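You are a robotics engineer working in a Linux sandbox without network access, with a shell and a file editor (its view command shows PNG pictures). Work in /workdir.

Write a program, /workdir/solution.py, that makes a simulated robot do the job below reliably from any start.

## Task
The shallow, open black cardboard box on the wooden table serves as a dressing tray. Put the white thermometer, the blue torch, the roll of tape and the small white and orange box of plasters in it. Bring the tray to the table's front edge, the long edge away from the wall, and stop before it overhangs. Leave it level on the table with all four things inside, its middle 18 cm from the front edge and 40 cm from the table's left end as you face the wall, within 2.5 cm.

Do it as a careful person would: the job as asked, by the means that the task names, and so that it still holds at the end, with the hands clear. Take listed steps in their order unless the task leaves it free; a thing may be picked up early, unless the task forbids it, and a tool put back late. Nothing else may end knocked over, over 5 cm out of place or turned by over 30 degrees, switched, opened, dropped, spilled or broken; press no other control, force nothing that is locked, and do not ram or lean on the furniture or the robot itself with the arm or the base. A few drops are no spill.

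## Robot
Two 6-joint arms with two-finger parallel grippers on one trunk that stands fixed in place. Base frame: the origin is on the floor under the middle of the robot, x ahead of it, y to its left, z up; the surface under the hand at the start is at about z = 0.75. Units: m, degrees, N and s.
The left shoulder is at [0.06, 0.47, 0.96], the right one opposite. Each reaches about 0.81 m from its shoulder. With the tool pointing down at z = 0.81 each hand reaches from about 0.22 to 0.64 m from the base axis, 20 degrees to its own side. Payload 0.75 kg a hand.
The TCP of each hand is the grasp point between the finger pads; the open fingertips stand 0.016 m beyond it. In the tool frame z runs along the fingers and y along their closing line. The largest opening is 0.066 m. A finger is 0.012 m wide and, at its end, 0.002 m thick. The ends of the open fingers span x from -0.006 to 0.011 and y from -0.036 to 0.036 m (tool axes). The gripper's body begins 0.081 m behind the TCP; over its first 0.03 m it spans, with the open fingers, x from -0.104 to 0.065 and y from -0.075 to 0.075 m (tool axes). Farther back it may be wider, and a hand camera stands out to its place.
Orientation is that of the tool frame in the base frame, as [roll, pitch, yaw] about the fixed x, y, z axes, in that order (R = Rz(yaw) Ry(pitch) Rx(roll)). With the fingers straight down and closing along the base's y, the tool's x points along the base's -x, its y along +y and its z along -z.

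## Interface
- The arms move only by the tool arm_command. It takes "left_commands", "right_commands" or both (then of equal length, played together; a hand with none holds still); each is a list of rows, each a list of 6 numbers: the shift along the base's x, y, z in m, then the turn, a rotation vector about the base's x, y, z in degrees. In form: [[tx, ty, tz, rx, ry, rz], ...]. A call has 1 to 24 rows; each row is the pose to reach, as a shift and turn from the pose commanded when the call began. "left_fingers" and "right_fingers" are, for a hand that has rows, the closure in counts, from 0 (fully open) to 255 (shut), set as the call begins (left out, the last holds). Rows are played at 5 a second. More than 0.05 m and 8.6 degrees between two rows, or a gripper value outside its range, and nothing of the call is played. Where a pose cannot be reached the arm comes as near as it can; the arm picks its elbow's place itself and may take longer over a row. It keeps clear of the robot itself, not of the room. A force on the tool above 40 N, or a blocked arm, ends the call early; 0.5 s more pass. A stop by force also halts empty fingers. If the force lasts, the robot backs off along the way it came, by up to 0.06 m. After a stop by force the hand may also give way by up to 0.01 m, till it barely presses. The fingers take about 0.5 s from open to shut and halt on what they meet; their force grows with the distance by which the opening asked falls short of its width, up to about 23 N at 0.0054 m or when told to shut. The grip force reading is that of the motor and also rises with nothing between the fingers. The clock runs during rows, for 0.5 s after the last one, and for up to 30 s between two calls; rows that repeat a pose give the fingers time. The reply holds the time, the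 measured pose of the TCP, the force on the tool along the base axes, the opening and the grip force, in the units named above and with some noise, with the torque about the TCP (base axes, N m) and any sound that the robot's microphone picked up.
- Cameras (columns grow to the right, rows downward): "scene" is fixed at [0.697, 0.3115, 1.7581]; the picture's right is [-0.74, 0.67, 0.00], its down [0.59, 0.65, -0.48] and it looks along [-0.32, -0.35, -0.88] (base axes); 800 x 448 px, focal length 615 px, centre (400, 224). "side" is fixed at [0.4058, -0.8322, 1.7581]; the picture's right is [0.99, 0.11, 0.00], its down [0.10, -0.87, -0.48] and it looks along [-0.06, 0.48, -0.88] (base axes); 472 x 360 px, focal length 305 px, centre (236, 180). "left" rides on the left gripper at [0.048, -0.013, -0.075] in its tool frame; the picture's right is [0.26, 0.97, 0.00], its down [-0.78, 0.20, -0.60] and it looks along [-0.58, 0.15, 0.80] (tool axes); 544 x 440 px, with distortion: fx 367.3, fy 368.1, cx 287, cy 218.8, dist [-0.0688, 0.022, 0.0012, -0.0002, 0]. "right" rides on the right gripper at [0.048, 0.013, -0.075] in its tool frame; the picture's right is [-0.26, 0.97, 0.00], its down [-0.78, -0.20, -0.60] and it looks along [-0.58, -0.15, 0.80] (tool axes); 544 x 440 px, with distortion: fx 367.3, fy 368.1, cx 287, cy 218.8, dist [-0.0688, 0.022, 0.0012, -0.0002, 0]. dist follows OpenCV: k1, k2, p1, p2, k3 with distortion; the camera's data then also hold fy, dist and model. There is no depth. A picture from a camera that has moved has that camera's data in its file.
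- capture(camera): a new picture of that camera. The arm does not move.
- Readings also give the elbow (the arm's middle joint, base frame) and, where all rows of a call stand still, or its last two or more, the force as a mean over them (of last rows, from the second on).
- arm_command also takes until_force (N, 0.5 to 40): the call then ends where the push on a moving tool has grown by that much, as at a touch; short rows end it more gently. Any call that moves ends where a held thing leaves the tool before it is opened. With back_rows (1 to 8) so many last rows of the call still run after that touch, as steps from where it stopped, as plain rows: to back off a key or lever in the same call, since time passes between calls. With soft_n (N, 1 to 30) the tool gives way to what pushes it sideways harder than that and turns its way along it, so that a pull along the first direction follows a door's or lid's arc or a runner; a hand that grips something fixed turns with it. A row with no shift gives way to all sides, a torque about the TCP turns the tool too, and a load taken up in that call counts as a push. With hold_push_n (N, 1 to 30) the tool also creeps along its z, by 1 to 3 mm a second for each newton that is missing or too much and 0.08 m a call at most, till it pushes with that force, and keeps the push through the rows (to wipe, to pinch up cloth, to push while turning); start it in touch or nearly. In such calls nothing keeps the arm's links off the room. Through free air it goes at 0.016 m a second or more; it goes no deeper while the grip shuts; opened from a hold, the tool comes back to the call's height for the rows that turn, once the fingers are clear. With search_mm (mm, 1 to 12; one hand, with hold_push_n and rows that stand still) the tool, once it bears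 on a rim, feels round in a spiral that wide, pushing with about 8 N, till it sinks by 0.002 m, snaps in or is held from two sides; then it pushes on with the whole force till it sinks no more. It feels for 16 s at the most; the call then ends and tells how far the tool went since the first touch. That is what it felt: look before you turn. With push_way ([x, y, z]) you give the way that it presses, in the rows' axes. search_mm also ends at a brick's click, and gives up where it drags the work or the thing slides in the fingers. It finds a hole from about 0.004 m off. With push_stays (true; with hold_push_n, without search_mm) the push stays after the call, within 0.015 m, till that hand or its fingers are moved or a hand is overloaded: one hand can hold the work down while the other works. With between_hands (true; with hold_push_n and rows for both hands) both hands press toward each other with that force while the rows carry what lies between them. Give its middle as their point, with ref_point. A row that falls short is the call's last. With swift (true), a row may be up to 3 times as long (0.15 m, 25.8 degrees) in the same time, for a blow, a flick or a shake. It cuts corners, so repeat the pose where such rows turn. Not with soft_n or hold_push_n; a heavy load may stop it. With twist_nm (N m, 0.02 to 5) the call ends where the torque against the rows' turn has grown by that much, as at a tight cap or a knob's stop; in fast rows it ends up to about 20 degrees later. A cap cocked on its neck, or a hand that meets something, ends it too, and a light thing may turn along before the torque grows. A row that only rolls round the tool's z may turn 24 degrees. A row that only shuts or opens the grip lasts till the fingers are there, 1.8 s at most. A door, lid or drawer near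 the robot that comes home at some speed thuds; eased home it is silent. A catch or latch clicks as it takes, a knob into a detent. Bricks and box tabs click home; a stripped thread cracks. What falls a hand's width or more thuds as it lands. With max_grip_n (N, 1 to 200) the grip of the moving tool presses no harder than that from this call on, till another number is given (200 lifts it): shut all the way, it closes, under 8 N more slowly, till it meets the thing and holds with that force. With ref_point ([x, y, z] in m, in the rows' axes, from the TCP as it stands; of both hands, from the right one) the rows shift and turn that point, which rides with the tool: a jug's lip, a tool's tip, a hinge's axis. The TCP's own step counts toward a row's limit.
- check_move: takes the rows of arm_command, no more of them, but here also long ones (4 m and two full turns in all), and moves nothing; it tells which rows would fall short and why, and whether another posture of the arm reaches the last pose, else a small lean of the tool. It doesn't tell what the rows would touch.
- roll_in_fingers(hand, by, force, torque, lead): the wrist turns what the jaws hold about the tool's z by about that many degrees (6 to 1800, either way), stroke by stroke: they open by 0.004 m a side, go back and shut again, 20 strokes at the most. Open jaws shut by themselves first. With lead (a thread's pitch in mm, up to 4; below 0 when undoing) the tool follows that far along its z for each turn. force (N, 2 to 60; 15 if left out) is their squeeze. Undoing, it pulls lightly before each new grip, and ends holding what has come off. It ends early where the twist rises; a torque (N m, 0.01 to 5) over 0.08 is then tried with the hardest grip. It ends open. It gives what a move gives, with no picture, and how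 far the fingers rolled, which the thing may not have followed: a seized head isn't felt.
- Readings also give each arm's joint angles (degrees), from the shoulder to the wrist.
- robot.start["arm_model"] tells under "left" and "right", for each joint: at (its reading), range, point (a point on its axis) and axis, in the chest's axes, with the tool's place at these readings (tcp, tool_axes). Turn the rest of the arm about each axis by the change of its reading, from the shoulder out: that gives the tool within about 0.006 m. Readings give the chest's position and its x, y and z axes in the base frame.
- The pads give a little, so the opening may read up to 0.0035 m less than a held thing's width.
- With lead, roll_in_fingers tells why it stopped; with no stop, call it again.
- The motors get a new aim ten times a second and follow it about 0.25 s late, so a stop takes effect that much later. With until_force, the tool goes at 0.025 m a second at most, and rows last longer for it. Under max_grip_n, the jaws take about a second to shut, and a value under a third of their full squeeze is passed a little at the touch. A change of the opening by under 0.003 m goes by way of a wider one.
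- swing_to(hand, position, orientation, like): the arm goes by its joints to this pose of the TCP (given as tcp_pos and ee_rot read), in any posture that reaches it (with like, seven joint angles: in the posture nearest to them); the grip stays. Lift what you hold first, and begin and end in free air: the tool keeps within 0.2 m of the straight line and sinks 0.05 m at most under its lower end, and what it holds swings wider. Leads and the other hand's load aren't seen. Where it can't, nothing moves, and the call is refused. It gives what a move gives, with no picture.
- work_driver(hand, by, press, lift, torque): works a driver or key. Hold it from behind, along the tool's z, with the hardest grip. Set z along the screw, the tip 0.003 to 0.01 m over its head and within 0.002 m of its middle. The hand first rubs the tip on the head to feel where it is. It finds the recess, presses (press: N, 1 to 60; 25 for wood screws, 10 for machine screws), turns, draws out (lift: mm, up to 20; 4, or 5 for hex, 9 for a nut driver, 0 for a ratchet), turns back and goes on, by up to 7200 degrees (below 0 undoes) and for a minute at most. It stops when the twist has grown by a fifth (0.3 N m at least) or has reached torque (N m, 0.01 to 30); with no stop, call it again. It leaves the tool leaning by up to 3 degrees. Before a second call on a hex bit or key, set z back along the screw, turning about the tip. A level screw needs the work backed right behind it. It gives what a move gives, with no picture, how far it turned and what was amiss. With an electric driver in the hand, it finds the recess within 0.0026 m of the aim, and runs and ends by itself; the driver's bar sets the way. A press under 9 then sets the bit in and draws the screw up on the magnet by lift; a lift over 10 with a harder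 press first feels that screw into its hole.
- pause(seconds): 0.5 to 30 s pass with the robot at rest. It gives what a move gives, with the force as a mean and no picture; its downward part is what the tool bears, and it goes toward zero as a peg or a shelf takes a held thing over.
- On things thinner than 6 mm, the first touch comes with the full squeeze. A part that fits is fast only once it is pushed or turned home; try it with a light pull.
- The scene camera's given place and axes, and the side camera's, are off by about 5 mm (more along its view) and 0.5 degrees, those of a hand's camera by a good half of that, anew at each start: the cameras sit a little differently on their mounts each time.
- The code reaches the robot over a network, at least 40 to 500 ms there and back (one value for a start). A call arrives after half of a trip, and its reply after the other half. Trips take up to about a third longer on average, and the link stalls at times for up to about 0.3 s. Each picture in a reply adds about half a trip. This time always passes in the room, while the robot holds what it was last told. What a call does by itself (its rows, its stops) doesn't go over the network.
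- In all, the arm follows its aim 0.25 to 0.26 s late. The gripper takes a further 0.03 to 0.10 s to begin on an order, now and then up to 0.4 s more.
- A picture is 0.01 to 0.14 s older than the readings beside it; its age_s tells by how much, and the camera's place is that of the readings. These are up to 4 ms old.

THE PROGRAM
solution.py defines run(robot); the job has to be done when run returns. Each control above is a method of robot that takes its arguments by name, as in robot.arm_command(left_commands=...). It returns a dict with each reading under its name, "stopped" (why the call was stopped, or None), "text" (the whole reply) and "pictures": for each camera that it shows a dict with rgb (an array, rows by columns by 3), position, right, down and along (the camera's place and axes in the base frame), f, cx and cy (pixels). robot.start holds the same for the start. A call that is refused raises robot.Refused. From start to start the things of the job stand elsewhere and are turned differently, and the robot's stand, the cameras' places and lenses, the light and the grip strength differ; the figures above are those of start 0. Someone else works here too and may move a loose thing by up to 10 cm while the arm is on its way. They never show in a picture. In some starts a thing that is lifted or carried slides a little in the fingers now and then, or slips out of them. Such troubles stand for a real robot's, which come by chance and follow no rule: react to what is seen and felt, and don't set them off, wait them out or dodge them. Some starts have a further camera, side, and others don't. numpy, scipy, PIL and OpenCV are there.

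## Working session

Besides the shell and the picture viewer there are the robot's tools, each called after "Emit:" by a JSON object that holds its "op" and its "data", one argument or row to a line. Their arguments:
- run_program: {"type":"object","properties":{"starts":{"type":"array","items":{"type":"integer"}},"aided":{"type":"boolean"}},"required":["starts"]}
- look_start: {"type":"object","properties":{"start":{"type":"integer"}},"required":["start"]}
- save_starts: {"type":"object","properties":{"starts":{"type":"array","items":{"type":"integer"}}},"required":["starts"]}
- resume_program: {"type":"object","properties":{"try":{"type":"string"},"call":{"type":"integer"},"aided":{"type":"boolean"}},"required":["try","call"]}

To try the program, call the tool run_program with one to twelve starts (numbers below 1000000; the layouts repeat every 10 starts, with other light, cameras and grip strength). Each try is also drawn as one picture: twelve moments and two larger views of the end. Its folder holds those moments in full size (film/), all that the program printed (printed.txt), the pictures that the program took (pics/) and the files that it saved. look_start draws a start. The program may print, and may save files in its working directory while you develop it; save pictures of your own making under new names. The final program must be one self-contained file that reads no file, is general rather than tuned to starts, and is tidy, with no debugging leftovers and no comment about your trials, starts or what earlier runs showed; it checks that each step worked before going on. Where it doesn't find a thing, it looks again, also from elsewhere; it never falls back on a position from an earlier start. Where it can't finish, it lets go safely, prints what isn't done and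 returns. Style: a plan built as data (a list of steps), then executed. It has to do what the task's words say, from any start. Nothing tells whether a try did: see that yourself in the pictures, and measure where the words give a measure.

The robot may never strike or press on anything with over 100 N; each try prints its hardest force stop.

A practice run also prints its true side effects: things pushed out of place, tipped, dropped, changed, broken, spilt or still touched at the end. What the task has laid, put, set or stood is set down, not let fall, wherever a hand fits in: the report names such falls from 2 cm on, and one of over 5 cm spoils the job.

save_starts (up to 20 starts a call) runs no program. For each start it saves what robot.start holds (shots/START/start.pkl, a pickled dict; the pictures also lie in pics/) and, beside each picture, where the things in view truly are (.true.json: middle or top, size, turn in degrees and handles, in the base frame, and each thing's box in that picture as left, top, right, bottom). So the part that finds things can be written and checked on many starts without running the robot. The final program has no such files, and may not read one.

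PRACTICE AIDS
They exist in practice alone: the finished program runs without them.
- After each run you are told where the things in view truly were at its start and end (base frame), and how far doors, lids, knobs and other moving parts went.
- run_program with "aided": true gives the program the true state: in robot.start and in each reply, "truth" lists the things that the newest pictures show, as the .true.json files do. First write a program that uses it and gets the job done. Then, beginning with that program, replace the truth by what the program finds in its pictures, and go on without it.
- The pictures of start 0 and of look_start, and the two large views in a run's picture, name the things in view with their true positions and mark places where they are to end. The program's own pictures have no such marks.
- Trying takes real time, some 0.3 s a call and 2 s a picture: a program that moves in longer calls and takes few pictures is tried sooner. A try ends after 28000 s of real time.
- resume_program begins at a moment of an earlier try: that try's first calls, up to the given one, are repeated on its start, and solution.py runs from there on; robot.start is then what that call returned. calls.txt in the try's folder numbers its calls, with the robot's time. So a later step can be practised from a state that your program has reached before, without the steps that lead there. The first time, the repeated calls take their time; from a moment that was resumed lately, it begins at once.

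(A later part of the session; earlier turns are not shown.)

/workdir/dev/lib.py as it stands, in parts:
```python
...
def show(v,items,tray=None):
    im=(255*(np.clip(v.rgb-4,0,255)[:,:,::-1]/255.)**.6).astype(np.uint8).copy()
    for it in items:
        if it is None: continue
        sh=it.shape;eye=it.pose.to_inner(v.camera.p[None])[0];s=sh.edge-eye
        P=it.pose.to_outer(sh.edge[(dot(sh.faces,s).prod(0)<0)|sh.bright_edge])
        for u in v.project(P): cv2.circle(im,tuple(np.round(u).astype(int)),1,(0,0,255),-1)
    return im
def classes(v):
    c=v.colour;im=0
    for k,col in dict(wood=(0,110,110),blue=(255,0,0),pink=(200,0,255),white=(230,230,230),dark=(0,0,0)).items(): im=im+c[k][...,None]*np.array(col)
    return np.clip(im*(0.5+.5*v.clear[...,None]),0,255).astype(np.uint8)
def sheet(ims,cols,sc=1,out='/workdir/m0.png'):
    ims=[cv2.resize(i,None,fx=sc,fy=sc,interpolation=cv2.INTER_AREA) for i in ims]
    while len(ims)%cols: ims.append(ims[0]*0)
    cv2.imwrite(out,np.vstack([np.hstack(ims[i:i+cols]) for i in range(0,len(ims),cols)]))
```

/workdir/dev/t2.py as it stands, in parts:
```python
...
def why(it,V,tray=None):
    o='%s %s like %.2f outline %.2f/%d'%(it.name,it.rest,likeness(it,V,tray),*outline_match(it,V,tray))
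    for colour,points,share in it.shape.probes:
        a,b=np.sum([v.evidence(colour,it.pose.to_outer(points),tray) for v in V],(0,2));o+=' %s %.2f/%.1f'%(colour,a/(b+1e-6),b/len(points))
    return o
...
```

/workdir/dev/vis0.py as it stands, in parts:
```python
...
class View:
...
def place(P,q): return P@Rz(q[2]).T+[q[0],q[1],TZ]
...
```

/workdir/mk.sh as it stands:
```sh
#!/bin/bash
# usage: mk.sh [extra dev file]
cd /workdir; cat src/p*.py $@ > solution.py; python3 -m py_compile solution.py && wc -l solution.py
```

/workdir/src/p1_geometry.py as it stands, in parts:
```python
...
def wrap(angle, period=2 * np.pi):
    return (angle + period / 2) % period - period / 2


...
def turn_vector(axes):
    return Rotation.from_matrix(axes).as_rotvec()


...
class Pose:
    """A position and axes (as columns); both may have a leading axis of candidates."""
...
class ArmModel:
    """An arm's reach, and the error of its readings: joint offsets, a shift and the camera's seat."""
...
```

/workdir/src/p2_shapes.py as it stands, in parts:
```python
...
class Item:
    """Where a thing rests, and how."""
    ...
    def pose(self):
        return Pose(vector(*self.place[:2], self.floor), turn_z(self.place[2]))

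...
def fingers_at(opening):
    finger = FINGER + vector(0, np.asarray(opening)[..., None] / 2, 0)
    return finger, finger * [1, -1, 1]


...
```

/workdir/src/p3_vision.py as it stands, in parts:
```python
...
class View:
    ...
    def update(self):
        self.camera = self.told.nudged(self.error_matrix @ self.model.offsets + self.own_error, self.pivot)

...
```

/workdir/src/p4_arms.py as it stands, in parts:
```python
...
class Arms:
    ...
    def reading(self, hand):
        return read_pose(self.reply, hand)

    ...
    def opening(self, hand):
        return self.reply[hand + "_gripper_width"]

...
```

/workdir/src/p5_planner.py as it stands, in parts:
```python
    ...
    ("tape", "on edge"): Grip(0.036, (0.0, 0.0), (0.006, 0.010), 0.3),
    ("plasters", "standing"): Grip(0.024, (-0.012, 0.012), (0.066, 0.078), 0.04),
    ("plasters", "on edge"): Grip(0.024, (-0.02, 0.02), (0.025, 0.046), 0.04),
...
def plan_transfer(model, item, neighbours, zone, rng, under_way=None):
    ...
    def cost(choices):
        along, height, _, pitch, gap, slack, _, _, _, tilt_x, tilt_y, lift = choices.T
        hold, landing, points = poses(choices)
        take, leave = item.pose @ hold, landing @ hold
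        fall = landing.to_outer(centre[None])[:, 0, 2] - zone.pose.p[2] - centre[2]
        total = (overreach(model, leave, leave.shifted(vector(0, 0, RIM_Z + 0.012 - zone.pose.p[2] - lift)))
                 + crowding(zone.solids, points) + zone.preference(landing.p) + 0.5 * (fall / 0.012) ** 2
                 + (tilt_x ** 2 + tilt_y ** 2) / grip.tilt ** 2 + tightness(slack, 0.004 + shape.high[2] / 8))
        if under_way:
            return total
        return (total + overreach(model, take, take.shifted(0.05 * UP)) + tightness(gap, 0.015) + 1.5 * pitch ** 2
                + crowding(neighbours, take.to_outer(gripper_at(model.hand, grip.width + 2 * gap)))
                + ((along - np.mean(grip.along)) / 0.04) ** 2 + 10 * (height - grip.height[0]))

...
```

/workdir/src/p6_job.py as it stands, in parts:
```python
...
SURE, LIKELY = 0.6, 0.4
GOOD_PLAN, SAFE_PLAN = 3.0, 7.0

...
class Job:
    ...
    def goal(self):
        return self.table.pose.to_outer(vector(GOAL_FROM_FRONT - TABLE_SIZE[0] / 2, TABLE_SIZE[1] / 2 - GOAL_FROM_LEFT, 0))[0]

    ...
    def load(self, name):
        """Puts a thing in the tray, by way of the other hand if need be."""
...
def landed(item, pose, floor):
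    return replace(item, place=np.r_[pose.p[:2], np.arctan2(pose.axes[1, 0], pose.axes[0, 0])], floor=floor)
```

```bash
cd /workdir; python3 - <<'E'
p=open('src/p5_planner.py').read()
p=p.replace("(0.066, 0.078), 0.04)","(0.068, 0.086), 0.04)").replace("0.5 * (fall / 0.012) ** 2","(fall / 0.015) ** 2 + (fall / 0.02) ** 4")
open('src/p5_planner.py','w').write(p)
p=open('src/p6_job.py').read()
p=p.replace("GOOD_PLAN, SAFE_PLAN = 3.0, 7.0","GOOD_PLAN, SAFE_PLAN = 2.5, 9.0")
open('src/p6_job.py','w').write(p)
E
cat > dev/dbg.py <<'E'


import pickle, sys, time, functools
np.set_printoptions(precision=1,suppress=True,linewidth=200)
_F=open('log.txt','w');_R={'views':[],'recs':[],'events':[]};_S={}
_N={'digital thermometer':'thermometer','pocket torch':'torch','plaster tape roll':'tape','box of fabric plasters':'plasters','black shoe box':'tray'}
def _log(*a):
    print('%6.1f'%_S['arms'].reply['t'],'#%d'%_S.get('calls',0),*a,file=_F,flush=True)
def _fmt(it): return '%s/%s%s(%.0f,%.0f,%.0f)'%(it.name[:5],it.rest[:4],'*' if it.in_tray else '',it.place[0]*1e3,it.place[1]*1e3,np.degrees(wrap(it.place[2])))
def _truth(r):
    t=r.get('truth')
    if isinstance(t,dict): t=t.get('things')
    for x in t or []:
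        if x['name'] in _N and 'centre' in x: _S.setdefault('T',{})[_N[x['name']]]=(np.array(x['centre']),x.get('yaw',0),_S['arms'].reply['t'])
def _tr(n):
    if n not in _S.get('T',{}): return ''
    c,y,t=_S['T'][n];return 'true(%.0f,%.0f,%.0f,%.0f @%.0f)'%(*(c*1e3),y,t)
class _Robot:
    def __init__(s,r): s.r=r;s.start=r.start;s.Refused=r.Refused
    def arm_command(s,**k):
        r=s.r.arm_command(**k);_S['calls']=_S.get('calls',0)+1
        if r['stopped']: _log('STOPPED',r['stopped'])
        if 'sound' in r['text'] or 'heard' in r['text']: _log('SOUND',[l for l in r['text'].split('\n') if 'sound' in l or 'heard' in l])
        return r
    def pause(s,**k):
        _S['calls']=_S.get('calls',0)+1;return s.r.pause(**k)
    def capture(s,**k):
        r=s.r.capture(**k);_S['calls']=_S.get('calls',0)+1;_truth(r);_S['pic']=r['pictures'][k['camera']];return r
def _wrap(cls,name,after):
    f=getattr(cls,name) if cls else globals()[name]
    def g(*a,**k):
        r=f(*a,**k);after(r,*a,**k);return r
    setattr(cls,name,g) if cls else globals().__setitem__(name,g)
def _enter(name):
    f=getattr(Job,name)
    def g(job,*a,**k):
        _S['job']=job;_log('>',name,*[x for x in a if isinstance(x,str)]);return f(job,*a,**k)
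    setattr(Job,name,g)
def _view(v,arms,hand):
    pic=dict(_S['pic']);pic['rgb']=cv2.imencode('.png',pic['rgb'])[1];v.index=len(_R['views'])
    _R['views'].append(dict(hand=hand,pic=pic,reading=(arms.reading(hand).p,arms.reading(hand).axes),opening=arms.opening(hand),offsets=arms.models[hand].offsets.copy(),wood=v.wood,t=arms.reply['t'],T=dict(_S.get('T',{})),held=_S.get('job') and _S['job'].held and _S['job'].held[0].name))
_pack=lambda it:(it.name,it.rest,it.place.copy(),it.floor)
def _rec(r,job,item,views,reach):
    _R['recs'].append(dict(item=_pack(item),views=[v.index for v in views],reach=reach,found=_pack(r[0]),merit=r[1],tray=_pack(job.tray)))
    _log('   rec%d'%(len(_R['recs'])-1),[v.index for v in views][-4:],_fmt(item),'->',_fmt(r[0]),'%.2f'%r[1],_tr(item.name))
def _search(r,views,name,area,tray=None): _log('     search',len(views),_fmt(r[0]),'%.2f'%r[1])
def _lower(r,arms,hand,goal):
    p=arms.pose(hand);_log('   lower left %.1f'%(r*1e3),'err',(p.p-goal.p)*1e3,'%.1f'%np.degrees(np.linalg.norm(turn_vector(p.axes@goal.axes.T))),'F',np.round(arms.reply[hand+'_wrist_force']))
def _move(r,arms,goals,*a,**k):
    for h,g in goals.items():
        p=arms.pose(h);print('            mv',h[0],(g.p*1e3).round(),'err',(p.p-g.p)*1e3,'%.1f'%np.degrees(np.linalg.norm(turn_vector(p.axes@g.axes.T))),'F',np.round(arms.reply[h+'_wrist_force']),'w%.1f'%(arms.opening(h)*1e3),np.round(arms.reply[h+'_joint angles']),file=_F)
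def _choose(r,job,item):
    t=r[0];c=t.choice;_log('   plan',t.hand,r[1].__name__,'c%.1f al%.0f h%.0f pit%.0f gap%.0f/%.0f'%(t.cost,c[0]*1e3,c[1]*1e3,c[3]*57,c[4]*1e3,c[5]*1e3),_fmt(landed(item,t.landing,0)),'tilt%.0f lift%.0f'%(57*np.hypot(*c[9:11]),c[11]*1e3))
_wrap(Arms,'__init__',lambda r,a,robot:_S.update(arms=a))
_wrap(Arms,'view',_view);_wrap(Job,'recognise',_rec);_wrap(None,'search',_search);_wrap(Arms,'lower',_lower);_wrap(Arms,'move',_move);_wrap(Job,'choose_transfer',_choose)
_wrap(Arms,'set_fingers',lambda r,a,h,o:_log('   fingers',h[0],'%.0f -> %.1f'%(o*1e3,a.opening(h)*1e3),'N',a.reply[h+'_finger_force']))
_wrap(Job,'measure_tray',lambda r,j:_log('   tray miss %.0f'%(j.tray_miss*1e3),'goal',j.goal*1e3))
_wrap(None,'plan_pull',lambda r,*a:_log('   pull c%.1f'%r[0],r[1],r[2].p*1e3,r[3]*1e3))
for _n in 'survey find aim take set_down check_landing let_go measure_tray'.split(): _enter(_n)
for _s in PLAN: _s.act=getattr(Job,_s.act.__name__)
_attempt=attempt
def attempt(title,act,*a):
    def f(*a):
        try: act(*a)
        except Trouble as t: _log('TROUBLE',title,t);raise
    return _attempt(title,f,*a)
_run=run
def run(robot):
    _R['start']={k:robot.start[k] for k in ('arm_model','chest position')}
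    try: _run(_Robot(robot))
    finally: pickle.dump(_R,open('rec.pkl','wb'))
E
./mk.sh dev/dbg.py
```

```text
1364 solution.py
```

Emit:
{"op": "run_program", "data": {
  "starts": [0],
  "aided": true
}}

```text
start 0: the program ran to its end; ended at 460 s after 279 calls; force stops 0; side effects: none; picture: runs/008_start0/film.png
truly, at the start (base frame, m): digital thermometer middle [0.371, -0.186, 0.755], turned 177.0 degrees; shoe box top [0.523, -0.001, 0.754], turned -90.0 degrees; pocket torch middle [0.283, 0.115, 0.767], turned -118.0 degrees; plaster tape roll middle [0.387, -0.095, 0.762], turned -109.0 degrees; box of fabric plasters middle [0.291, -0.017, 0.802], turned 36.0 degrees; black shoe box middle [0.523, -0.001, 0.792], turned -90.0 degrees; table front strip top [0.372, -0.2, 0.75], turned -90.0 degrees; torch switch middle [0.282, 0.113, 0.784], slid to 0.0 (shut 0.0, open 0.008); thermometer button middle [0.425, -0.188, 0.762], slid to -0.0 (shut 0.0, open 0.001); long wrapped bandage middle [0.566, -0.216, 0.762]
truly, at the end (base frame, m): digital thermometer middle [0.425, -0.028, 0.759], turned 2.0 degrees; shoe box top [0.423, 0.005, 0.754], turned -90.0 degrees; pocket torch middle [0.427, 0.052, 0.771], turned -86.0 degrees; plaster tape roll middle [0.406, -0.071, 0.766], turned -13.0 degrees; box of fabric plasters middle [0.441, -0.078, 0.806], turned -130.0 degrees; black shoe box middle [0.423, 0.005, 0.792], turned -90.0 degrees; table front strip top [0.372, -0.2, 0.75], turned -90.0 degrees; torch switch middle [0.428, 0.05, 0.788], slid to -0.0 (shut 0.0, open 0.008); long wrapped bandage middle [0.566, -0.216, 0.762]
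truly, parts that move: torch switch slides from 0 (shut) to 8 (open) mm: 0 at the start, 0 to 0 on the way, -0 at the end; thermometer button slides from 0 (shut) to 1 (open) mm: -0 at the start, -0 to -0 on the way, -0 at the end; clear case lid turns from 0 (shut) to 95 (open) degrees: -0 at the start, -0 to -0 on the way, -0 at the end; red latch turns from 0 (shut) to 70 (open) degrees: 0 at the start, 0 to 0 on the way, 0 at the end; first-aid box lid turns from 0 (shut) to 90 (open) degrees: -0 at the start, -0 to -0 on the way, -0 at the end
put the thermometer in the tray: the thermometer keeps getting away
Done: all four things are in the tray, and the tray is at its place.
```

```bash
cd /workdir; grep -v ' mv ' runs/008_start0/log.txt; ls -la runs/008_start0
```

```text
   0.0 #0 > survey
  18.6 #15      search 10 therm/lyin(371,-184,178) 0.86
  18.6 #15      search 10 torch/lyin(280,116,-117) 0.74
  18.6 #15      search 10 tape/lyin(386,-93,-0) 0.91
  18.6 #15      search 10 plast/stan(287,-11,16) 0.41
  18.6 #15    plan right tray_zone c0.3 al-16 h0 pit9 gap13/8 therm/lyin(522,-57,-123) tilt6 lift0
  18.6 #15 > aim thermometer
  35.5 #19    rec0 [10, 11] tray/leve(523,2,90) -> tray/leve(521,1,90) 0.76 true(523,-1,792,-90 @36)
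  35.5 #19    rec1 [10] therm/lyin(371,-183,178) -> therm/lyin(372,-185,178) 0.85 true(371,-186,755,177 @36)
  38.2 #20    fingers r 46 -> 46.0 N 0.0
  42.9 #24    rec2 [12] therm/lyin(372,-185,178) -> therm/lyin(374,-186,178) 0.00 true(371,-186,755,177 @43)
  45.9 #25    plan right tray_zone c0.2 al-16 h0 pit-8 gap12/5 therm/lyin(519,-47,81) tilt1 lift0
  45.9 #25 > aim thermometer
  50.0 #27    fingers r 66 -> 65.8 N 0.0
  51.5 #30    rec3 [13, 14] tray/leve(523,2,90) -> tray/leve(522,1,90) 0.77 true(523,-1,792,-90 @52)
  51.5 #30    rec4 [13] therm/lyin(372,-185,178) -> therm/lyin(373,-185,178) 0.85 true(371,-186,755,177 @52)
  54.2 #31    fingers r 45 -> 44.8 N 0.1
  59.2 #35    rec5 [15] therm/lyin(373,-185,178) -> therm/lyin(373,-186,178) 0.00 true(371,-186,755,177 @59)
  62.2 #36    plan right tray_zone c0.3 al-21 h0 pit13 gap14/8 therm/lyin(519,-61,-129) tilt1 lift4
  62.2 #36 > aim thermometer
  66.0 #38    fingers r 66 -> 65.8 N 0.1
  67.6 #41    rec6 [16, 17] tray/leve(523,2,90) -> tray/leve(521,1,90) 0.77 true(523,-1,792,-90 @68)
  67.6 #41    rec7 [16] therm/lyin(373,-185,178) -> therm/lyin(373,-185,178) 0.85 true(371,-186,755,177 @68)
  70.4 #42    fingers r 48 -> 48.2 N 0.0
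  75.6 #46    rec8 [18] therm/lyin(373,-185,178) -> therm/lyin(374,-186,177) 0.00 true(371,-186,755,177 @76)
  78.6 #47    plan right tray_zone c0.2 al-20 h0 pit-8 gap14/5 therm/lyin(513,-47,90) tilt0 lift1
  78.6 #47 > aim thermometer
  82.7 #49    fingers r 66 -> 65.9 N 0.1
  84.2 #52    rec9 [19, 20] tray/leve(523,2,90) -> tray/leve(521,1,90) 0.76 true(523,-1,792,-90 @84)
  84.2 #52    rec10 [19] therm/lyin(373,-185,178) -> therm/lyin(373,-185,177) 0.85 true(371,-186,755,177 @84)
  86.9 #53    fingers r 48 -> 48.0 N 0.0
  90.9 #56    rec11 [21] therm/lyin(373,-185,177) -> therm/lyin(373,-186,177) 0.00 true(371,-186,755,177 @91)
  93.7 #57 TROUBLE put the thermometer in the tray the thermometer keeps getting away
  93.7 #57 > let_go
  94.9 #58    plan left tray_zone c0.2 al-18 h5 pit-9 gap15/8 torch/lyin(526,49,-87) tilt2 lift0
  94.9 #58 > aim torch
 104.3 #62    rec12 [22, 23] tray/leve(523,2,90) -> tray/leve(523,1,90) 0.79 true(523,-1,792,-90 @104)
 104.3 #62      search 1 torch/lyin(281,117,-118) 0.58
 104.3 #62    rec13 [22] torch/lyin(281,117,-117) -> torch/lyin(281,117,-118) 0.58 true(283,115,767,-118 @104)
 107.0 #63    fingers l 59 -> 59.2 N 0.0
 111.3 #67    rec14 [24] torch/lyin(281,117,-118) -> torch/lyin(280,117,-118) 0.46 true(283,115,767,-118 @111)
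 111.3 #67 > take torch
 122.4 #76    lower left 0.1 err [0.1 0.4 0.1] 0.3 F [-0.  1.  7.]
 124.1 #77    fingers l 0 -> 27.2 N 22.9
 126.7 #78 > set_down torch
 130.2 #80    rec15 [25] tray/leve(523,2,90) -> tray/leve(523,1,90) 0.71 true(523,-1,792,-90 @130)
 149.2 #95    lower left 2.0 err [ 1.4 -0.1  2. ] 0.3 F [-11.   8.   4.]
 151.5 #96    fingers l 46 -> 46.0 N 0.2
 154.9 #97 > check_landing torch left
 157.9 #99    fingers l 66 -> 66.0 N 0.0
 160.3 #101      search 1 torch/lyin*(526,49,-86) 0.47
 160.3 #101    rec16 [26] torch/lyin*(527,49,-87) -> torch/lyin*(526,49,-86) 0.47 true(527,46,771,-86 @160)
 160.3 #101    plan right tray_zone c0.4 al0 h6 pit9 gap11/6 tape/lyin(522,-67,127) tilt2 lift5
 160.3 #101 > aim tape
 168.8 #103    fingers r 66 -> 66.2 N 0.1
 171.7 #106    rec17 [27, 28] tray/leve(523,2,90) -> tray/leve(521,1,90) 0.78 true(523,-1,792,-90 @172)
 171.7 #106    rec18 [27] tape/lyin(386,-93,31) -> tape/lyin(387,-94,30) 0.76 true(387,-95,762,-109 @172)
 174.5 #107    fingers r 57 -> 56.6 N 0.0
 179.1 #111    rec19 [29] tape/lyin(387,-94,30) -> tape/lyin(387,-95,31) 0.76 true(387,-95,762,-109 @179)
 179.1 #111 > take tape
 187.7 #118    lower left 1.0 err [1.3 1.3 1. ] 0.5 F [-2. -4.  5.]
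 189.4 #119    fingers r 0 -> 34.0 N 23.1
 192.0 #120 > set_down tape
 196.9 #122    rec20 [30] tray/leve(523,2,90) -> tray/leve(521,2,90) 0.80 true(523,-1,792,-90 @197)
 217.4 #137    lower left 0.1 err [-1.5 -1.1  0.1] 0.4 F [-6. -6.  5.]
 218.9 #138    fingers r 48 -> 48.1 N 0.2
 222.3 #139 > check_landing tape right
 226.4 #142    fingers r 66 -> 65.9 N 0.1
 227.8 #144      search 1 tape/on e*(517,-72,101) 0.24
 227.8 #144    rec21 [31] tape/lyin*(520,-69,127) -> tape/lyin*(517,-70,127) 0.29 true(516,-70,766,-14 @228)
 234.7 #147      search 2 tape/lyin*(516,-70,-3) 0.38
 234.7 #147    rec22 [31, 32] tape/lyin*(520,-69,127) -> tape/lyin*(516,-70,129) 0.38 true(516,-70,766,-14 @235)
 234.7 #147 > find tape
 247.5 #155    rec23 [33, 34, 35, 36] tray/leve(523,2,90) -> tray/leve(522,1,90) 0.87 true(523,-1,792,-90 @248)
 247.5 #155      search 4 tape/lyin(529,-114,-5) 0.05
 247.5 #155      search 4 tape/lyin*(516,-68,-12) 0.62
 247.5 #155    plan right tray_zone c0.2 al-6 h74 pit10 gap12/15 plast/stan(503,-80,-12) tilt0 lift2
 247.5 #155 > aim plasters
 257.9 #159    rec24 [37, 38] tray/leve(523,2,90) -> tray/leve(522,1,90) 0.84 true(523,-1,792,-90 @258)
 257.9 #159    rec25 [37] plast/stan(287,-11,16) -> plast/stan(290,-14,34) 0.66 true(291,-17,802,36 @258)
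 257.9 #159    plan right tray_zone c0.3 al-4 h72 pit17 gap13/15 plast/stan(549,-81,-139) tilt0 lift2
 257.9 #159 > aim plasters
 269.3 #163    rec26 [39, 40] tray/leve(523,2,90) -> tray/leve(521,2,90) 0.79 true(523,-1,792,-90 @269)
 269.3 #163      search 1 plast/stan(290,-15,34) 0.51
 269.3 #163    rec27 [39] plast/stan(290,-14,34) -> plast/stan(289,-15,34) 0.51 true(291,-17,802,36 @269)
 272.5 #164    fingers r 49 -> 50.0 N 0.0
 275.1 #167    rec28 [41] plast/stan(289,-15,34) -> plast/stan(289,-16,36) 0.33 true(291,-17,802,36 @275)
 275.1 #167 > take plasters
 286.2 #176    lower left -0.8 err [-0.  -0.9 -0.8] 0.3 F [3. 5. 5.]
 287.9 #177    fingers r 0 -> 24.5 N 23.2
 290.5 #178 > set_down plasters
 299.6 #181    rec29 [42] tray/leve(523,2,90) -> tray/leve(521,1,90) 0.78 true(523,-1,792,-90 @300)
 315.8 #193    lower left 29.2 err [ 3.1  1.6 29. ] 1.4 F [16. 12. 11.]
 317.4 #194    fingers r 54 -> 53.3 N 0.1
 319.0 #195 > check_landing plasters right
 321.9 #197    fingers r 66 -> 66.0 N 0.0
 323.4 #199    rec30 [43] plast/stan*(554,-78,-139) -> plast/stan*(540,-82,-133) 0.73 true(540,-83,806,-133 @323)
 323.4 #199    plan right tray_zone c5.3 al-22 h0 pit14 gap15/4 therm/lyin(521,-30,2) tilt6 lift13
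 323.4 #199 > aim thermometer
 333.2 #202    rec31 [44, 45] tray/leve(523,2,90) -> tray/leve(522,2,91) 0.82 true(523,-1,792,-90 @333)
 333.2 #202    rec32 [44] therm/lyin(373,-185,177) -> therm/lyin(370,-185,177) 0.85 true(371,-186,755,177 @333)
 336.1 #203    fingers r 50 -> 50.1 N 0.1
 341.2 #207    rec33 [46] therm/lyin(370,-185,177) -> therm/lyin(375,-185,178) 0.78 true(371,-186,755,177 @341)
 341.2 #207 > take thermometer
 348.8 #213    lower left 2.2 err [ 0.2 -0.1  2.2] 0.3 F [-4. -5.  9.]
 350.5 #214    fingers r 0 -> 18.3 N 23.1
 353.2 #215 > set_down thermometer
 362.1 #218    rec34 [47] tray/leve(523,2,90) -> tray/leve(521,1,90) 0.79 true(523,-1,792,-90 @362)
 378.7 #231    lower left 0.2 err [ 1.6 -0.3  0.2] 0.1 F [2. 3. 4.]
 380.3 #232    fingers r 28 -> 28.5 N 0.1
 383.6 #233 > check_landing thermometer right
 386.5 #235    fingers r 66 -> 66.0 N 0.0
 387.9 #237    rec35 [48] therm/lyin*(522,-31,1) -> therm/lyin*(522,-34,2) 0.78 true(525,-34,759,2 @388)
 387.9 #237 > measure_tray
 399.7 #245    rec36 [49, 50, 51, 52] tray/leve(523,2,90) -> tray/leve(522,1,90) 0.87 true(523,-1,792,-90 @400)
 399.7 #245    tray miss 99 goal [423.4   6.9 750. ]
 399.7 #245    pull c-0.2 left [448.5  11.4 823.5] [-98.7   5.9   0. ]
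 399.7 #245    pull c-0.2 right [448.6  -2.  823.7] [-98.7   5.9   0. ]
 405.7 #247    fingers l 28 -> 28.0 N 0.1
 413.6 #251    rec37 [53] tray/leve(522,1,90) -> tray/leve(523,1,90) 0.81 true(523,-1,792,-90 @414)
 423.0 #258    lower left -3.8 err [ 0.1  0.8 -3.8] 0.2 F [ 9. -9.  3.]
 424.6 #259    fingers l 0 -> 2.6 N 22.8
 437.1 #266    fingers l 28 -> 28.4 N 0.1
 439.7 #267 > measure_tray
 444.3 #270    fingers l 66 -> 65.9 N 0.1
 456.7 #278    rec38 [54, 55, 56, 57] tray/leve(423,7,90) -> tray/leve(422,7,91) 0.87 true(423,5,792,-90 @457)
 456.7 #278    tray miss 2 goal [423.4   6.9 750. ]
total 16764
drwxr-xr-x  4 agent agent     4096 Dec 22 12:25 .
drwxr-xr-x 18 agent agent     4096 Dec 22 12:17 ..
-rw-r--r--  1 agent agent     6291 Jan  1  1970 calls.txt
drwxr-xr-x  2 agent agent     4096 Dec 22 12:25 film
-rw-r--r--  1 agent agent  1331923 Jan  1  1970 film.png
-rw-r--r--  1 agent agent    31254 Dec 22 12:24 log.txt
drwxr-xr-x  2 agent agent     4096 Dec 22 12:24 pics
-rw-r--r--  1 agent agent      137 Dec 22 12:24 printed.txt
-rw-r--r--  1 agent agent 15698509 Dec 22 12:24 rec.pkl
-rw-r--r--  1 agent agent    65666 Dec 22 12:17 solution.py
```

View /workdir/runs/008_start0/film.png

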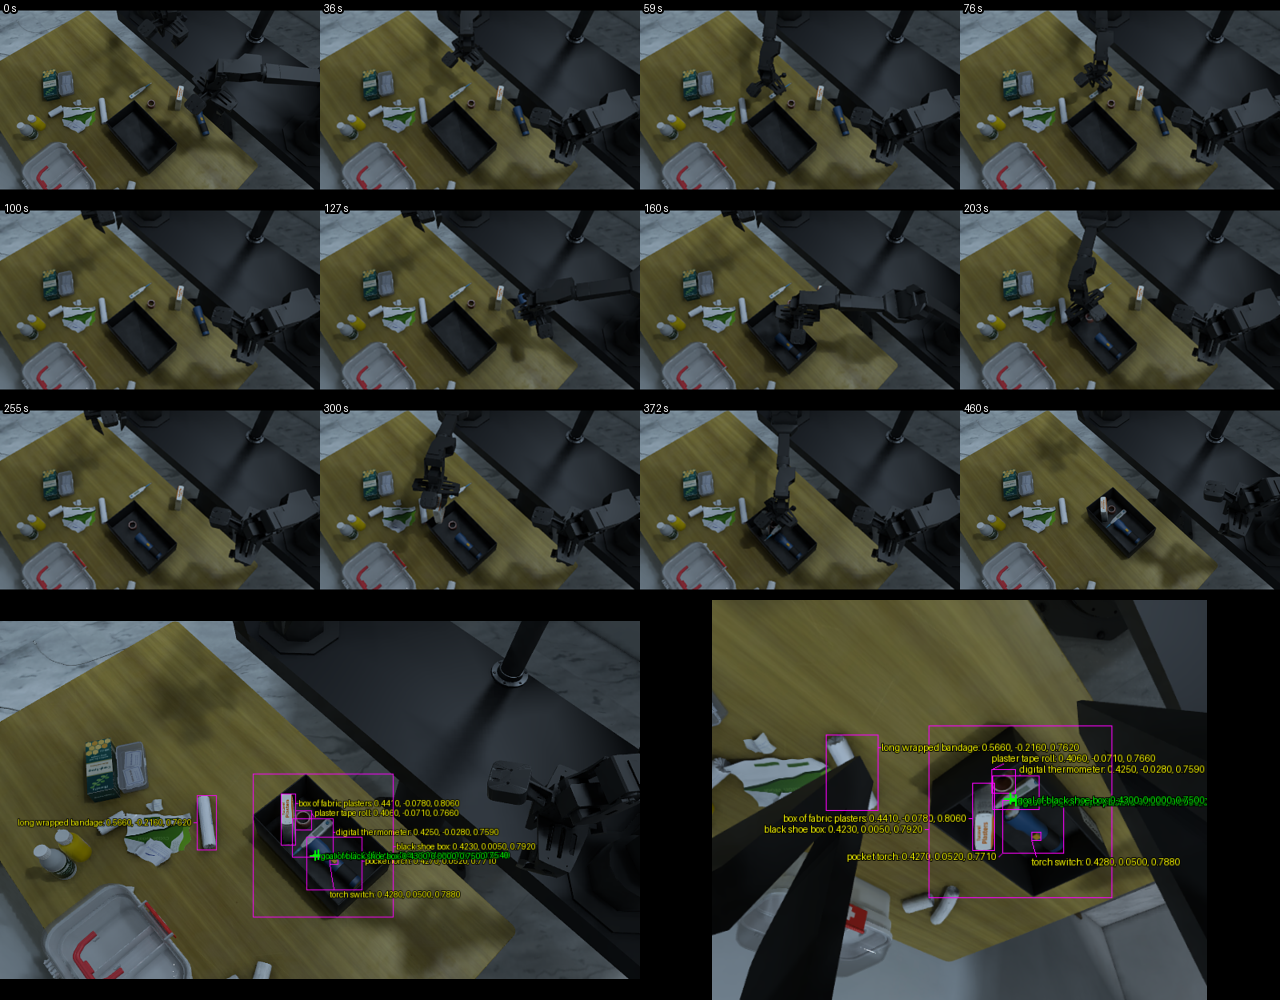

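```bash
cd /workdir; awk '/#178 > set_down/,/#194/' runs/008_start0/log.txt | cut -c1-110; awk '/#250|#251/,/#266/' runs/008_start0/log.txt | cut -c1-110
cat > dev/rep.py <<'E'
from t2 import *
class Rec:
    def __init__(s,d):
        s.d=glob.glob(f'/workdir/runs/{d}')[0];s.R=pickle.load(open(s.d+'/rec.pkl','rb'));s.c={}
    def view(s,i):
        if i not in s.c:
            v=s.R['views'][i];m=ArmModel(v['hand'],s.R['start'])
            m.offsets=v['offsets'] if v['offsets'].any() else [w['offsets'] for w in s.R['views'] if w['hand']==v['hand']][-1]
            s.c[i]=View(dict(v['pic'],rgb=cv2.imdecode(v['pic']['rgb'],1)),Pose(*v['reading']),m,fingers_at(v['opening']),v['wood'])
        return s.c[i]
    def rec(s,k):
        r=s.R['recs'][k];it=Item(*r['found']);return it,[s.view(i) for i in r['views']],(Item(*r['tray']) if it.in_tray else None),Item(*r['item'])
if __name__=='__main__':
    ims=[]
    for a in sys.argv[1:]:
        if '_' in a: X=Rec(a);continue
        if a[0]=='v': v=X.view(int(a[1:]));ims+=[show(v,[]),classes(v)];continue
        it,V,tray,_=X.rec(int(a));print(a,why(it,V,tray))
        for v in V[-2:]: ims+=[show(v,[it]),classes(v)]
    sheet(ims,6 if len(ims)>8 else 4,.58 if len(ims)>8 else .8)
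E
cd dev; python3 rep.py 008_start0 13 14 16 21 22 27 28 30
```

```text
 290.5 #178 > set_down plasters
            mv r [543. -85. 967.] err [-0.  -0.6 11.5] 2.8 F [-21. -16.  -5.] w24.4 [40. 49.  0. 30. -3. 84. -
 299.6 #181    rec29 [42] tray/leve(523,2,90) -> tray/leve(521,1,90) 0.78 true(523,-1,792,-90 @300)
            mv r [550. -79. 934.] err [ 0.6  0.6 -5.8] 0.7 F [14. 11.  5.] w24.4 [39. 50.  0. 38. -0. 74. -5.]
            mv r [550. -79. 934.] err [ 0.5  0.2 -6.6] 0.3 F [10.  9.  0.] w24.4 [39. 50.  0. 39. -0. 74. -5.]
            mv r [550. -79. 934.] err [-1.1 -1.  -1.9] 0.6 F [-10.  -8.  -7.] w24.4 [39. 50.  0. 38. -0. 75. -
            mv r [550. -79. 928.] err [ 0.1 -0.3 -7.4] 0.4 F [26. 22.  1.] w24.4 [39. 50.  0. 40. -0. 73. -6.]
            mv r [550. -79. 918.] err [-0.3 -0.5 -1.6] 0.5 F [27. 23.  1.] w24.4 [39. 50.  0. 41. -0. 72. -6.]
            mv r [550. -79. 908.] err [ 0.8 -0.9 -0.2] 0.3 F [27. 21.  2.] w24.4 [39. 49.  0. 43. -1. 69. -6.]
            mv r [550. -79. 898.] err [-0.5 -0.5  0.6] 0.3 F [19. 15. -2.] w24.4 [39. 49.  0. 46. -0. 67. -6.]
            mv r [550. -79. 888.] err [0.2 0.7 8.7] 0.7 F [13. 10.  1.] w24.4 [39. 49.  0. 46. -0. 66. -6.]
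            mv r [550. -79. 878.] err [ 0.1  0.7 10.1] 1.0 F [-15. -12.  -2.] w24.4 [39. 49.  0. 48. -0. 64. -
            mv r [550. -79. 869.] err [-0.3  0.6  5.2] 0.4 F [-15. -11.   0.] w24.4 [39. 50.  0. 48. -0. 63. -
            mv r [550. -79. 862.] err [ 2.7  1.9 10.2] 1.4 F [ 9.  8. 11.] w24.4 [39. 50.  0. 49. -0. 62. -6.]
 315.8 #193    lower left 29.2 err [ 3.1  1.6 29. ] 1.4 F [16. 12. 11.]
 317.4 #194    fingers r 54 -> 53.3 N 0.1
 413.6 #251    rec37 [53] tray/leve(522,1,90) -> tray/leve(523,1,90) 0.81 true(523,-1,792,-90 @414)
            mv l [449.  11. 859.] err [ 0.1 -1.5 -2.4] 0.4 F [  8. -10.   4.] w28.0 [ 48.  58.   0.  36.   5. 
            mv l [449.  11. 850.] err [-0.9 -1.6  2. ] 0.4 F [ 8. -9.  5.] w28.0 [ 48.  58.   0.  37.   5.  79
            mv l [449.  11. 843.] err [-0.6 -0.2  0.2] 0.2 F [ 7. -8.  5.] w28.0 [ 48.  58.   0.  39.   5.  78
            mv l [449.  11. 837.] err [ 0.5 -0.1  3.5] 0.3 F [ 5. -6.  5.] w28.0 [ 48.  58.   0.  39.   5.  77
            mv l [449.  11. 832.] err [0.2 0.4 1.4] 0.3 F [ 2. -3.  6.] w28.0 [ 48.  58.   0.  40.   5.  76. 1
            mv l [449.  11. 828.] err [-0.4  1.1 -2.8] 0.3 F [-12.  13.   2.] w28.0 [ 48.  59.   0.  40.   5. 
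            mv l [449.  11. 824.] err [ 0.1  0.8 -3.8] 0.2 F [ 9. -9.  3.] w28.0 [ 48.  59.   0.  40.   5.  75
 423.0 #258    lower left -3.8 err [ 0.1  0.8 -3.8] 0.2 F [ 9. -9.  3.]
 424.6 #259    fingers l 0 -> 2.6 N 22.8
            mv l [429.  13. 820.] err [ 6.8  1.7 -0.7] 0.7 F [ 22. -21.   4.] w2.6 [ 49.  55.   0.  48.   4.  
            mv l [409.  14. 820.] err [ 2.3  0.7 -0.8] 0.5 F [ 20. -18.   4.] w2.6 [ 51.  51.   0.  56.   4.  
            mv l [389.  15. 820.] err [-0.5  0.1 -0.7] 0.5 F [ 18. -19.   4.] w2.6 [ 53.  48.   0.  63.   5.  
            mv l [370.  16. 820.] err [-0.4 -0.8 -1. ] 0.5 F [ 17. -17.   3.] w2.6 [ 54.  45.   0.  67.   5.  
            mv l [350.  17. 820.] err [-2.1  0.9 -0.8] 0.5 F [ 15. -17.   1.] w2.6 [ 56.  43.   0.  73.   5.  
            mv l [350.  17. 820.] err [-2.6  1.1 -0.8] 0.2 F [ 13. -16.   1.] w2.6 [ 56.  42.   0.  73.   5.  
 437.1 #266    fingers l 28 -> 28.4 N 0.1
13 torch lying like 0.58 outline 0.58/48 blue 0.92/0.9 dark 0.81/1.0 ground 0.64/0.8
14 torch lying like 0.46 outline 0.55/37 blue 0.64/0.4 dark 0.97/1.0 ground 0.68/0.6
16 torch lying like 0.47 outline 0.47/42 blue 0.81/1.0 dark 0.90/1.0 ground 0.78/1.0
21 tape lying like 0.28 outline 0.52/16 pink 0.27/1.0 ground 0.82/1.0
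22 tape lying like 0.38 outline 0.40/22 pink 0.44/2.0 ground 0.82/2.0
27 plasters standing like 0.51 outline 0.51/44 solid 0.81/1.0 white 0.95/1.0 pink 0.22/1.0 ground 0.50/0.9
28 plasters standing like 0.33 outline 0.62/30 solid 0.99/0.5 white 0.96/0.9 pink 0.19/0.9 ground 0.27/0.5
30 plasters standing like 0.73 outline 0.73/48 solid 0.99/1.0 white 0.91/1.0 pink 0.30/1.0 ground 0.71/0.8
```

View /workdir/m0.png

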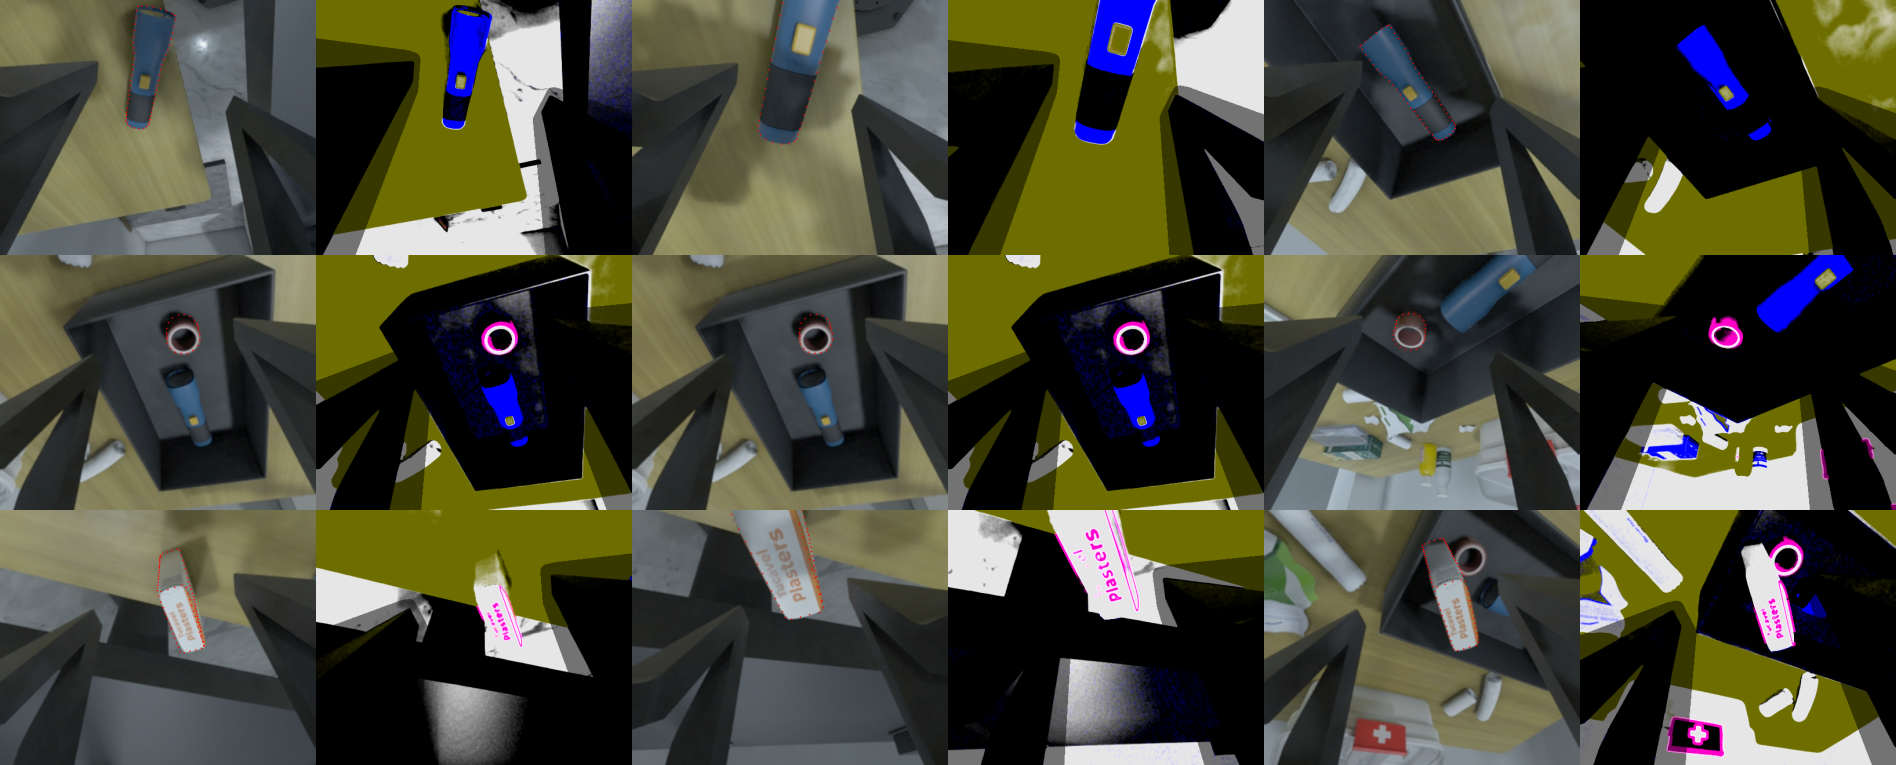

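```bash
cd /workdir/dev; python3 - <<'E'
from rep import *
X=Rec('008_start0')
for i in (25,30,42,47):
    v=X.R['views'][i];print(i,v['held'],v['T'][v['held']],v['t'])
sheet([show(X.view(i),[]) for i in (25,30,42,47)],4,.85)
import json
print([t for t in json.load(open('../shots/0/pics/000_scene.true.json'))['things'] if 'fabric' in t['name']])
E
grep -A3 '#78 >\|#120 >\|#215 >' ../runs/008_start0/log.txt | grep mv | cut -c1-80; ls ../runs/008_start0/pics | head -5; ls ../runs/008_start0/film;  sed -n 175,197p ../runs/008_start0/calls.txt | cut -c1-100
```

```text
25 torch (array([0.5, 0. , 0.9]), -87.0, 130.2) 130.2
30 tape (array([ 0.5, -0.1,  0.9]), -12.0, 196.9) 196.9
42 plasters (array([ 0.5, -0.1,  0.9]), -140.0, 299.6) 299.6
47 thermometer (array([ 0.5, -0. ,  0.9]), 1.0, 362.1) 362.1
[{'name': 'box of fabric plasters', 'centre': [0.291, -0.017, 0.802], 'size': [0.072, 0.026, 0.105], 'yaw': 36.0, 'tilt': 0, 'foot_top_z': [0.75, 0.855], 'box': [437, 188, 460, 251]}]
            mv l [519.  76. 900.] err [ 0.9 -3.7  8.6] 1.8 F [-25.  19.  -5.] w2
            mv l [522.  73. 867.] err [ 1.6 -0.7  3.4] 0.5 F [ 5. -5.  4.] w27.2
            mv r [514. -70. 903.] err [ 0.   5.1 19.2] 3.1 F [-16. -12.  -3.] w3
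            mv r [518. -66. 870.] err [ -0.7  -3.9 -21.1] 2.1 F [28. 21. -2.] w3
            mv r [494. -39. 902.] err [-0.2  0.4 -1.8] 1.4 F [-9. -9.  0.] w18.3
            mv r [499. -33. 869.] err [-0.9  1.4  2.4] 0.6 F [-8. -6.  3.] w18.3
000_left.json
000_left.png
000_right.json
000_right.png
000_scene.json
00_0s.png
01_36s.png
02_59s.png
03_76s.png
04_100s.png
05_127s.png
06_160s.png
07_203s.png
08_255s.png
09_300s.png
10_372s.png
11_460s.png
175 285.2 s arm_command
176 286.2 s arm_command
177 287.9 s arm_command
178 290.5 s arm_command
179 295.3 s arm_command
180 299.6 s arm_command
181 300.0 s capture
182 301.8 s arm_command
183 302.9 s arm_command
184 303.9 s arm_command
185 305.0 s arm_command
186 306.0 s arm_command
187 307.2 s arm_command
188 308.6 s arm_command
189 309.8 s arm_command
190 311.6 s arm_command
191 313.3 s arm_command
192 314.7 s arm_command
193 315.8 s arm_command
194 317.4 s arm_command
195 319.0 s arm_command
196 320.3 s arm_command
197 321.9 s arm_command
```

View /workdir/m0.png

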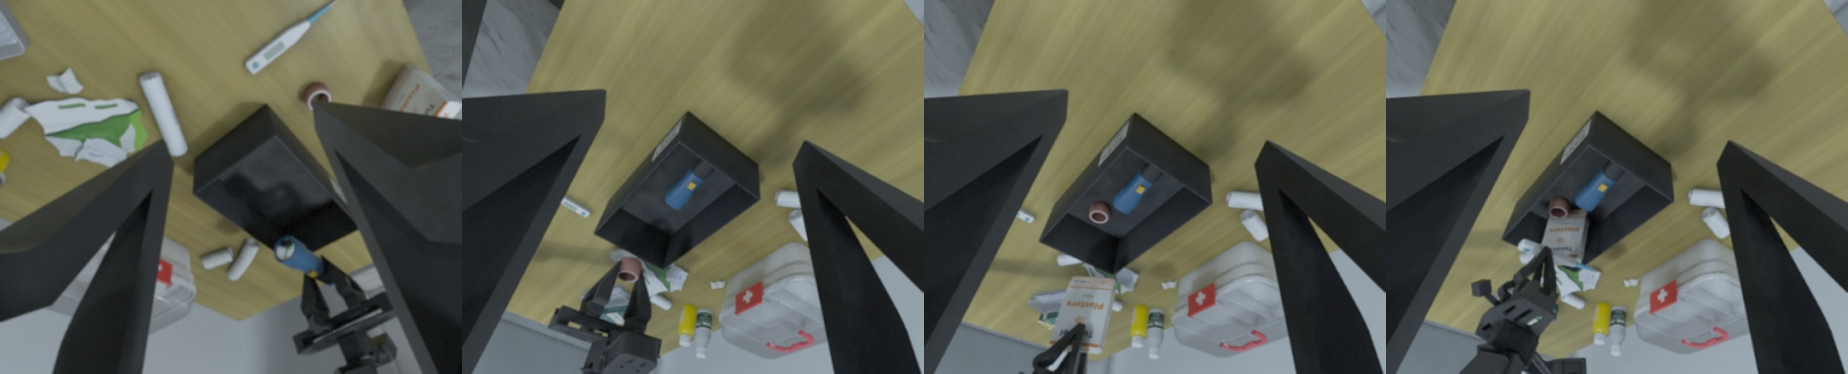

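```bash
cd /workdir/dev; python3 - <<'E'
from rep import *
X=Rec('008_start0')
for i in (25,30,41,42,43,47):
    v=X.R['views'][i];n=v['held'] or 'plasters';print(i,n,v['T'][n][0]*1e3,v['T'][n][1])
E
grep -B3 -A4 '#176' ../runs/008_start0/log.txt | cut -c1-100;  grep -B4 -A3 '#137' ../runs/008_start0/log.txt | cut -c1-100; grep -B2 -A2 '#118' ../runs/008_start0/log.txt | cut -c1-100
```

```text
25 torch [524.  46. 907.] -87.0
30 tape [510. -70. 906.] -12.0
41 plasters [291. -17. 802.] 36.0
42 plasters [542. -89. 937.] -140.0
43 plasters [540. -83. 806.] -133.0
47 thermometer [520. -38. 884.] 1.0
            mv r [288. -16. 842.] err [-0.3  0.6  0.6] 0.1 F [1. 4. 5.] w50.0 [  61.   50.    0.   5
            mv r [288. -16. 840.] err [ 0.3 -0.  -0.5] 0.2 F [2. 3. 6.] w50.0 [  61.   50.    0.   5
            mv r [288. -16. 838.] err [-0.  -0.9 -0.8] 0.3 F [3. 5. 5.] w50.0 [  61.   50.    0.   5
 286.2 #176    lower left -0.8 err [-0.  -0.9 -0.8] 0.3 F [3. 5. 5.]
 287.9 #177    fingers r 0 -> 24.5 N 23.2
            mv r [288. -17. 970.] err [  1.6   0.4 -14.9] 1.6 F [ -6. -12.  -6.] w24.5 [  61.   48. 
 290.5 #178 > set_down plasters
            mv r [543. -85. 967.] err [-0.  -0.6 11.5] 2.8 F [-21. -16.  -5.] w24.4 [40. 49.  0. 30.
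            mv r [518. -66. 795.] err [-0.4  1.1 -0.6] 0.1 F [-9. -7.  3.] w34.0 [ 40.  60.   0.  44
            mv r [518. -66. 790.] err [-0.3  1.7  1.3] 0.2 F [4. 3. 5.] w34.0 [ 40.  60.   0.  44.  
            mv r [518. -66. 786.] err [-0.9 -0.4 -0.7] 0.2 F [4. 3. 6.] w34.0 [ 40.  60.   0.  45.  
            mv r [518. -66. 784.] err [-1.5 -1.1 -1.9] 0.4 F [-6. -6.  5.] w34.0 [ 40.  60.   0.  45
 217.4 #137    lower left 0.1 err [-1.5 -1.1  0.1] 0.4 F [-6. -6.  5.]
 218.9 #138    fingers r 48 -> 48.1 N 0.2
            mv r [513. -71. 900.] err [ -1.8  -0.4 -24.8] 2.4 F [-1. -1. -8.] w48.1 [ 40.  56.   0. 
 222.3 #139 > check_landing tape right
            mv r [387. -95. 774.] err [ 0.7 -0.  -0.2] 0.2 F [-5. -7.  5.] w56.6 [ 53.  40.   0.  87
            mv r [387. -95. 772.] err [1.3 1.3 1. ] 0.5 F [-2. -4.  5.] w56.6 [ 53.  40.   0.  87. -
 187.7 #118    lower left 1.0 err [1.3 1.3 1. ] 0.5 F [-2. -4.  5.]
 189.4 #119    fingers r 0 -> 34.0 N 23.1
            mv r [389. -92. 904.] err [ -1.8  -2.9 -23.4] 2.5 F [ 0. -1. -9.] w34.0 [ 53.  31.   0. 
```

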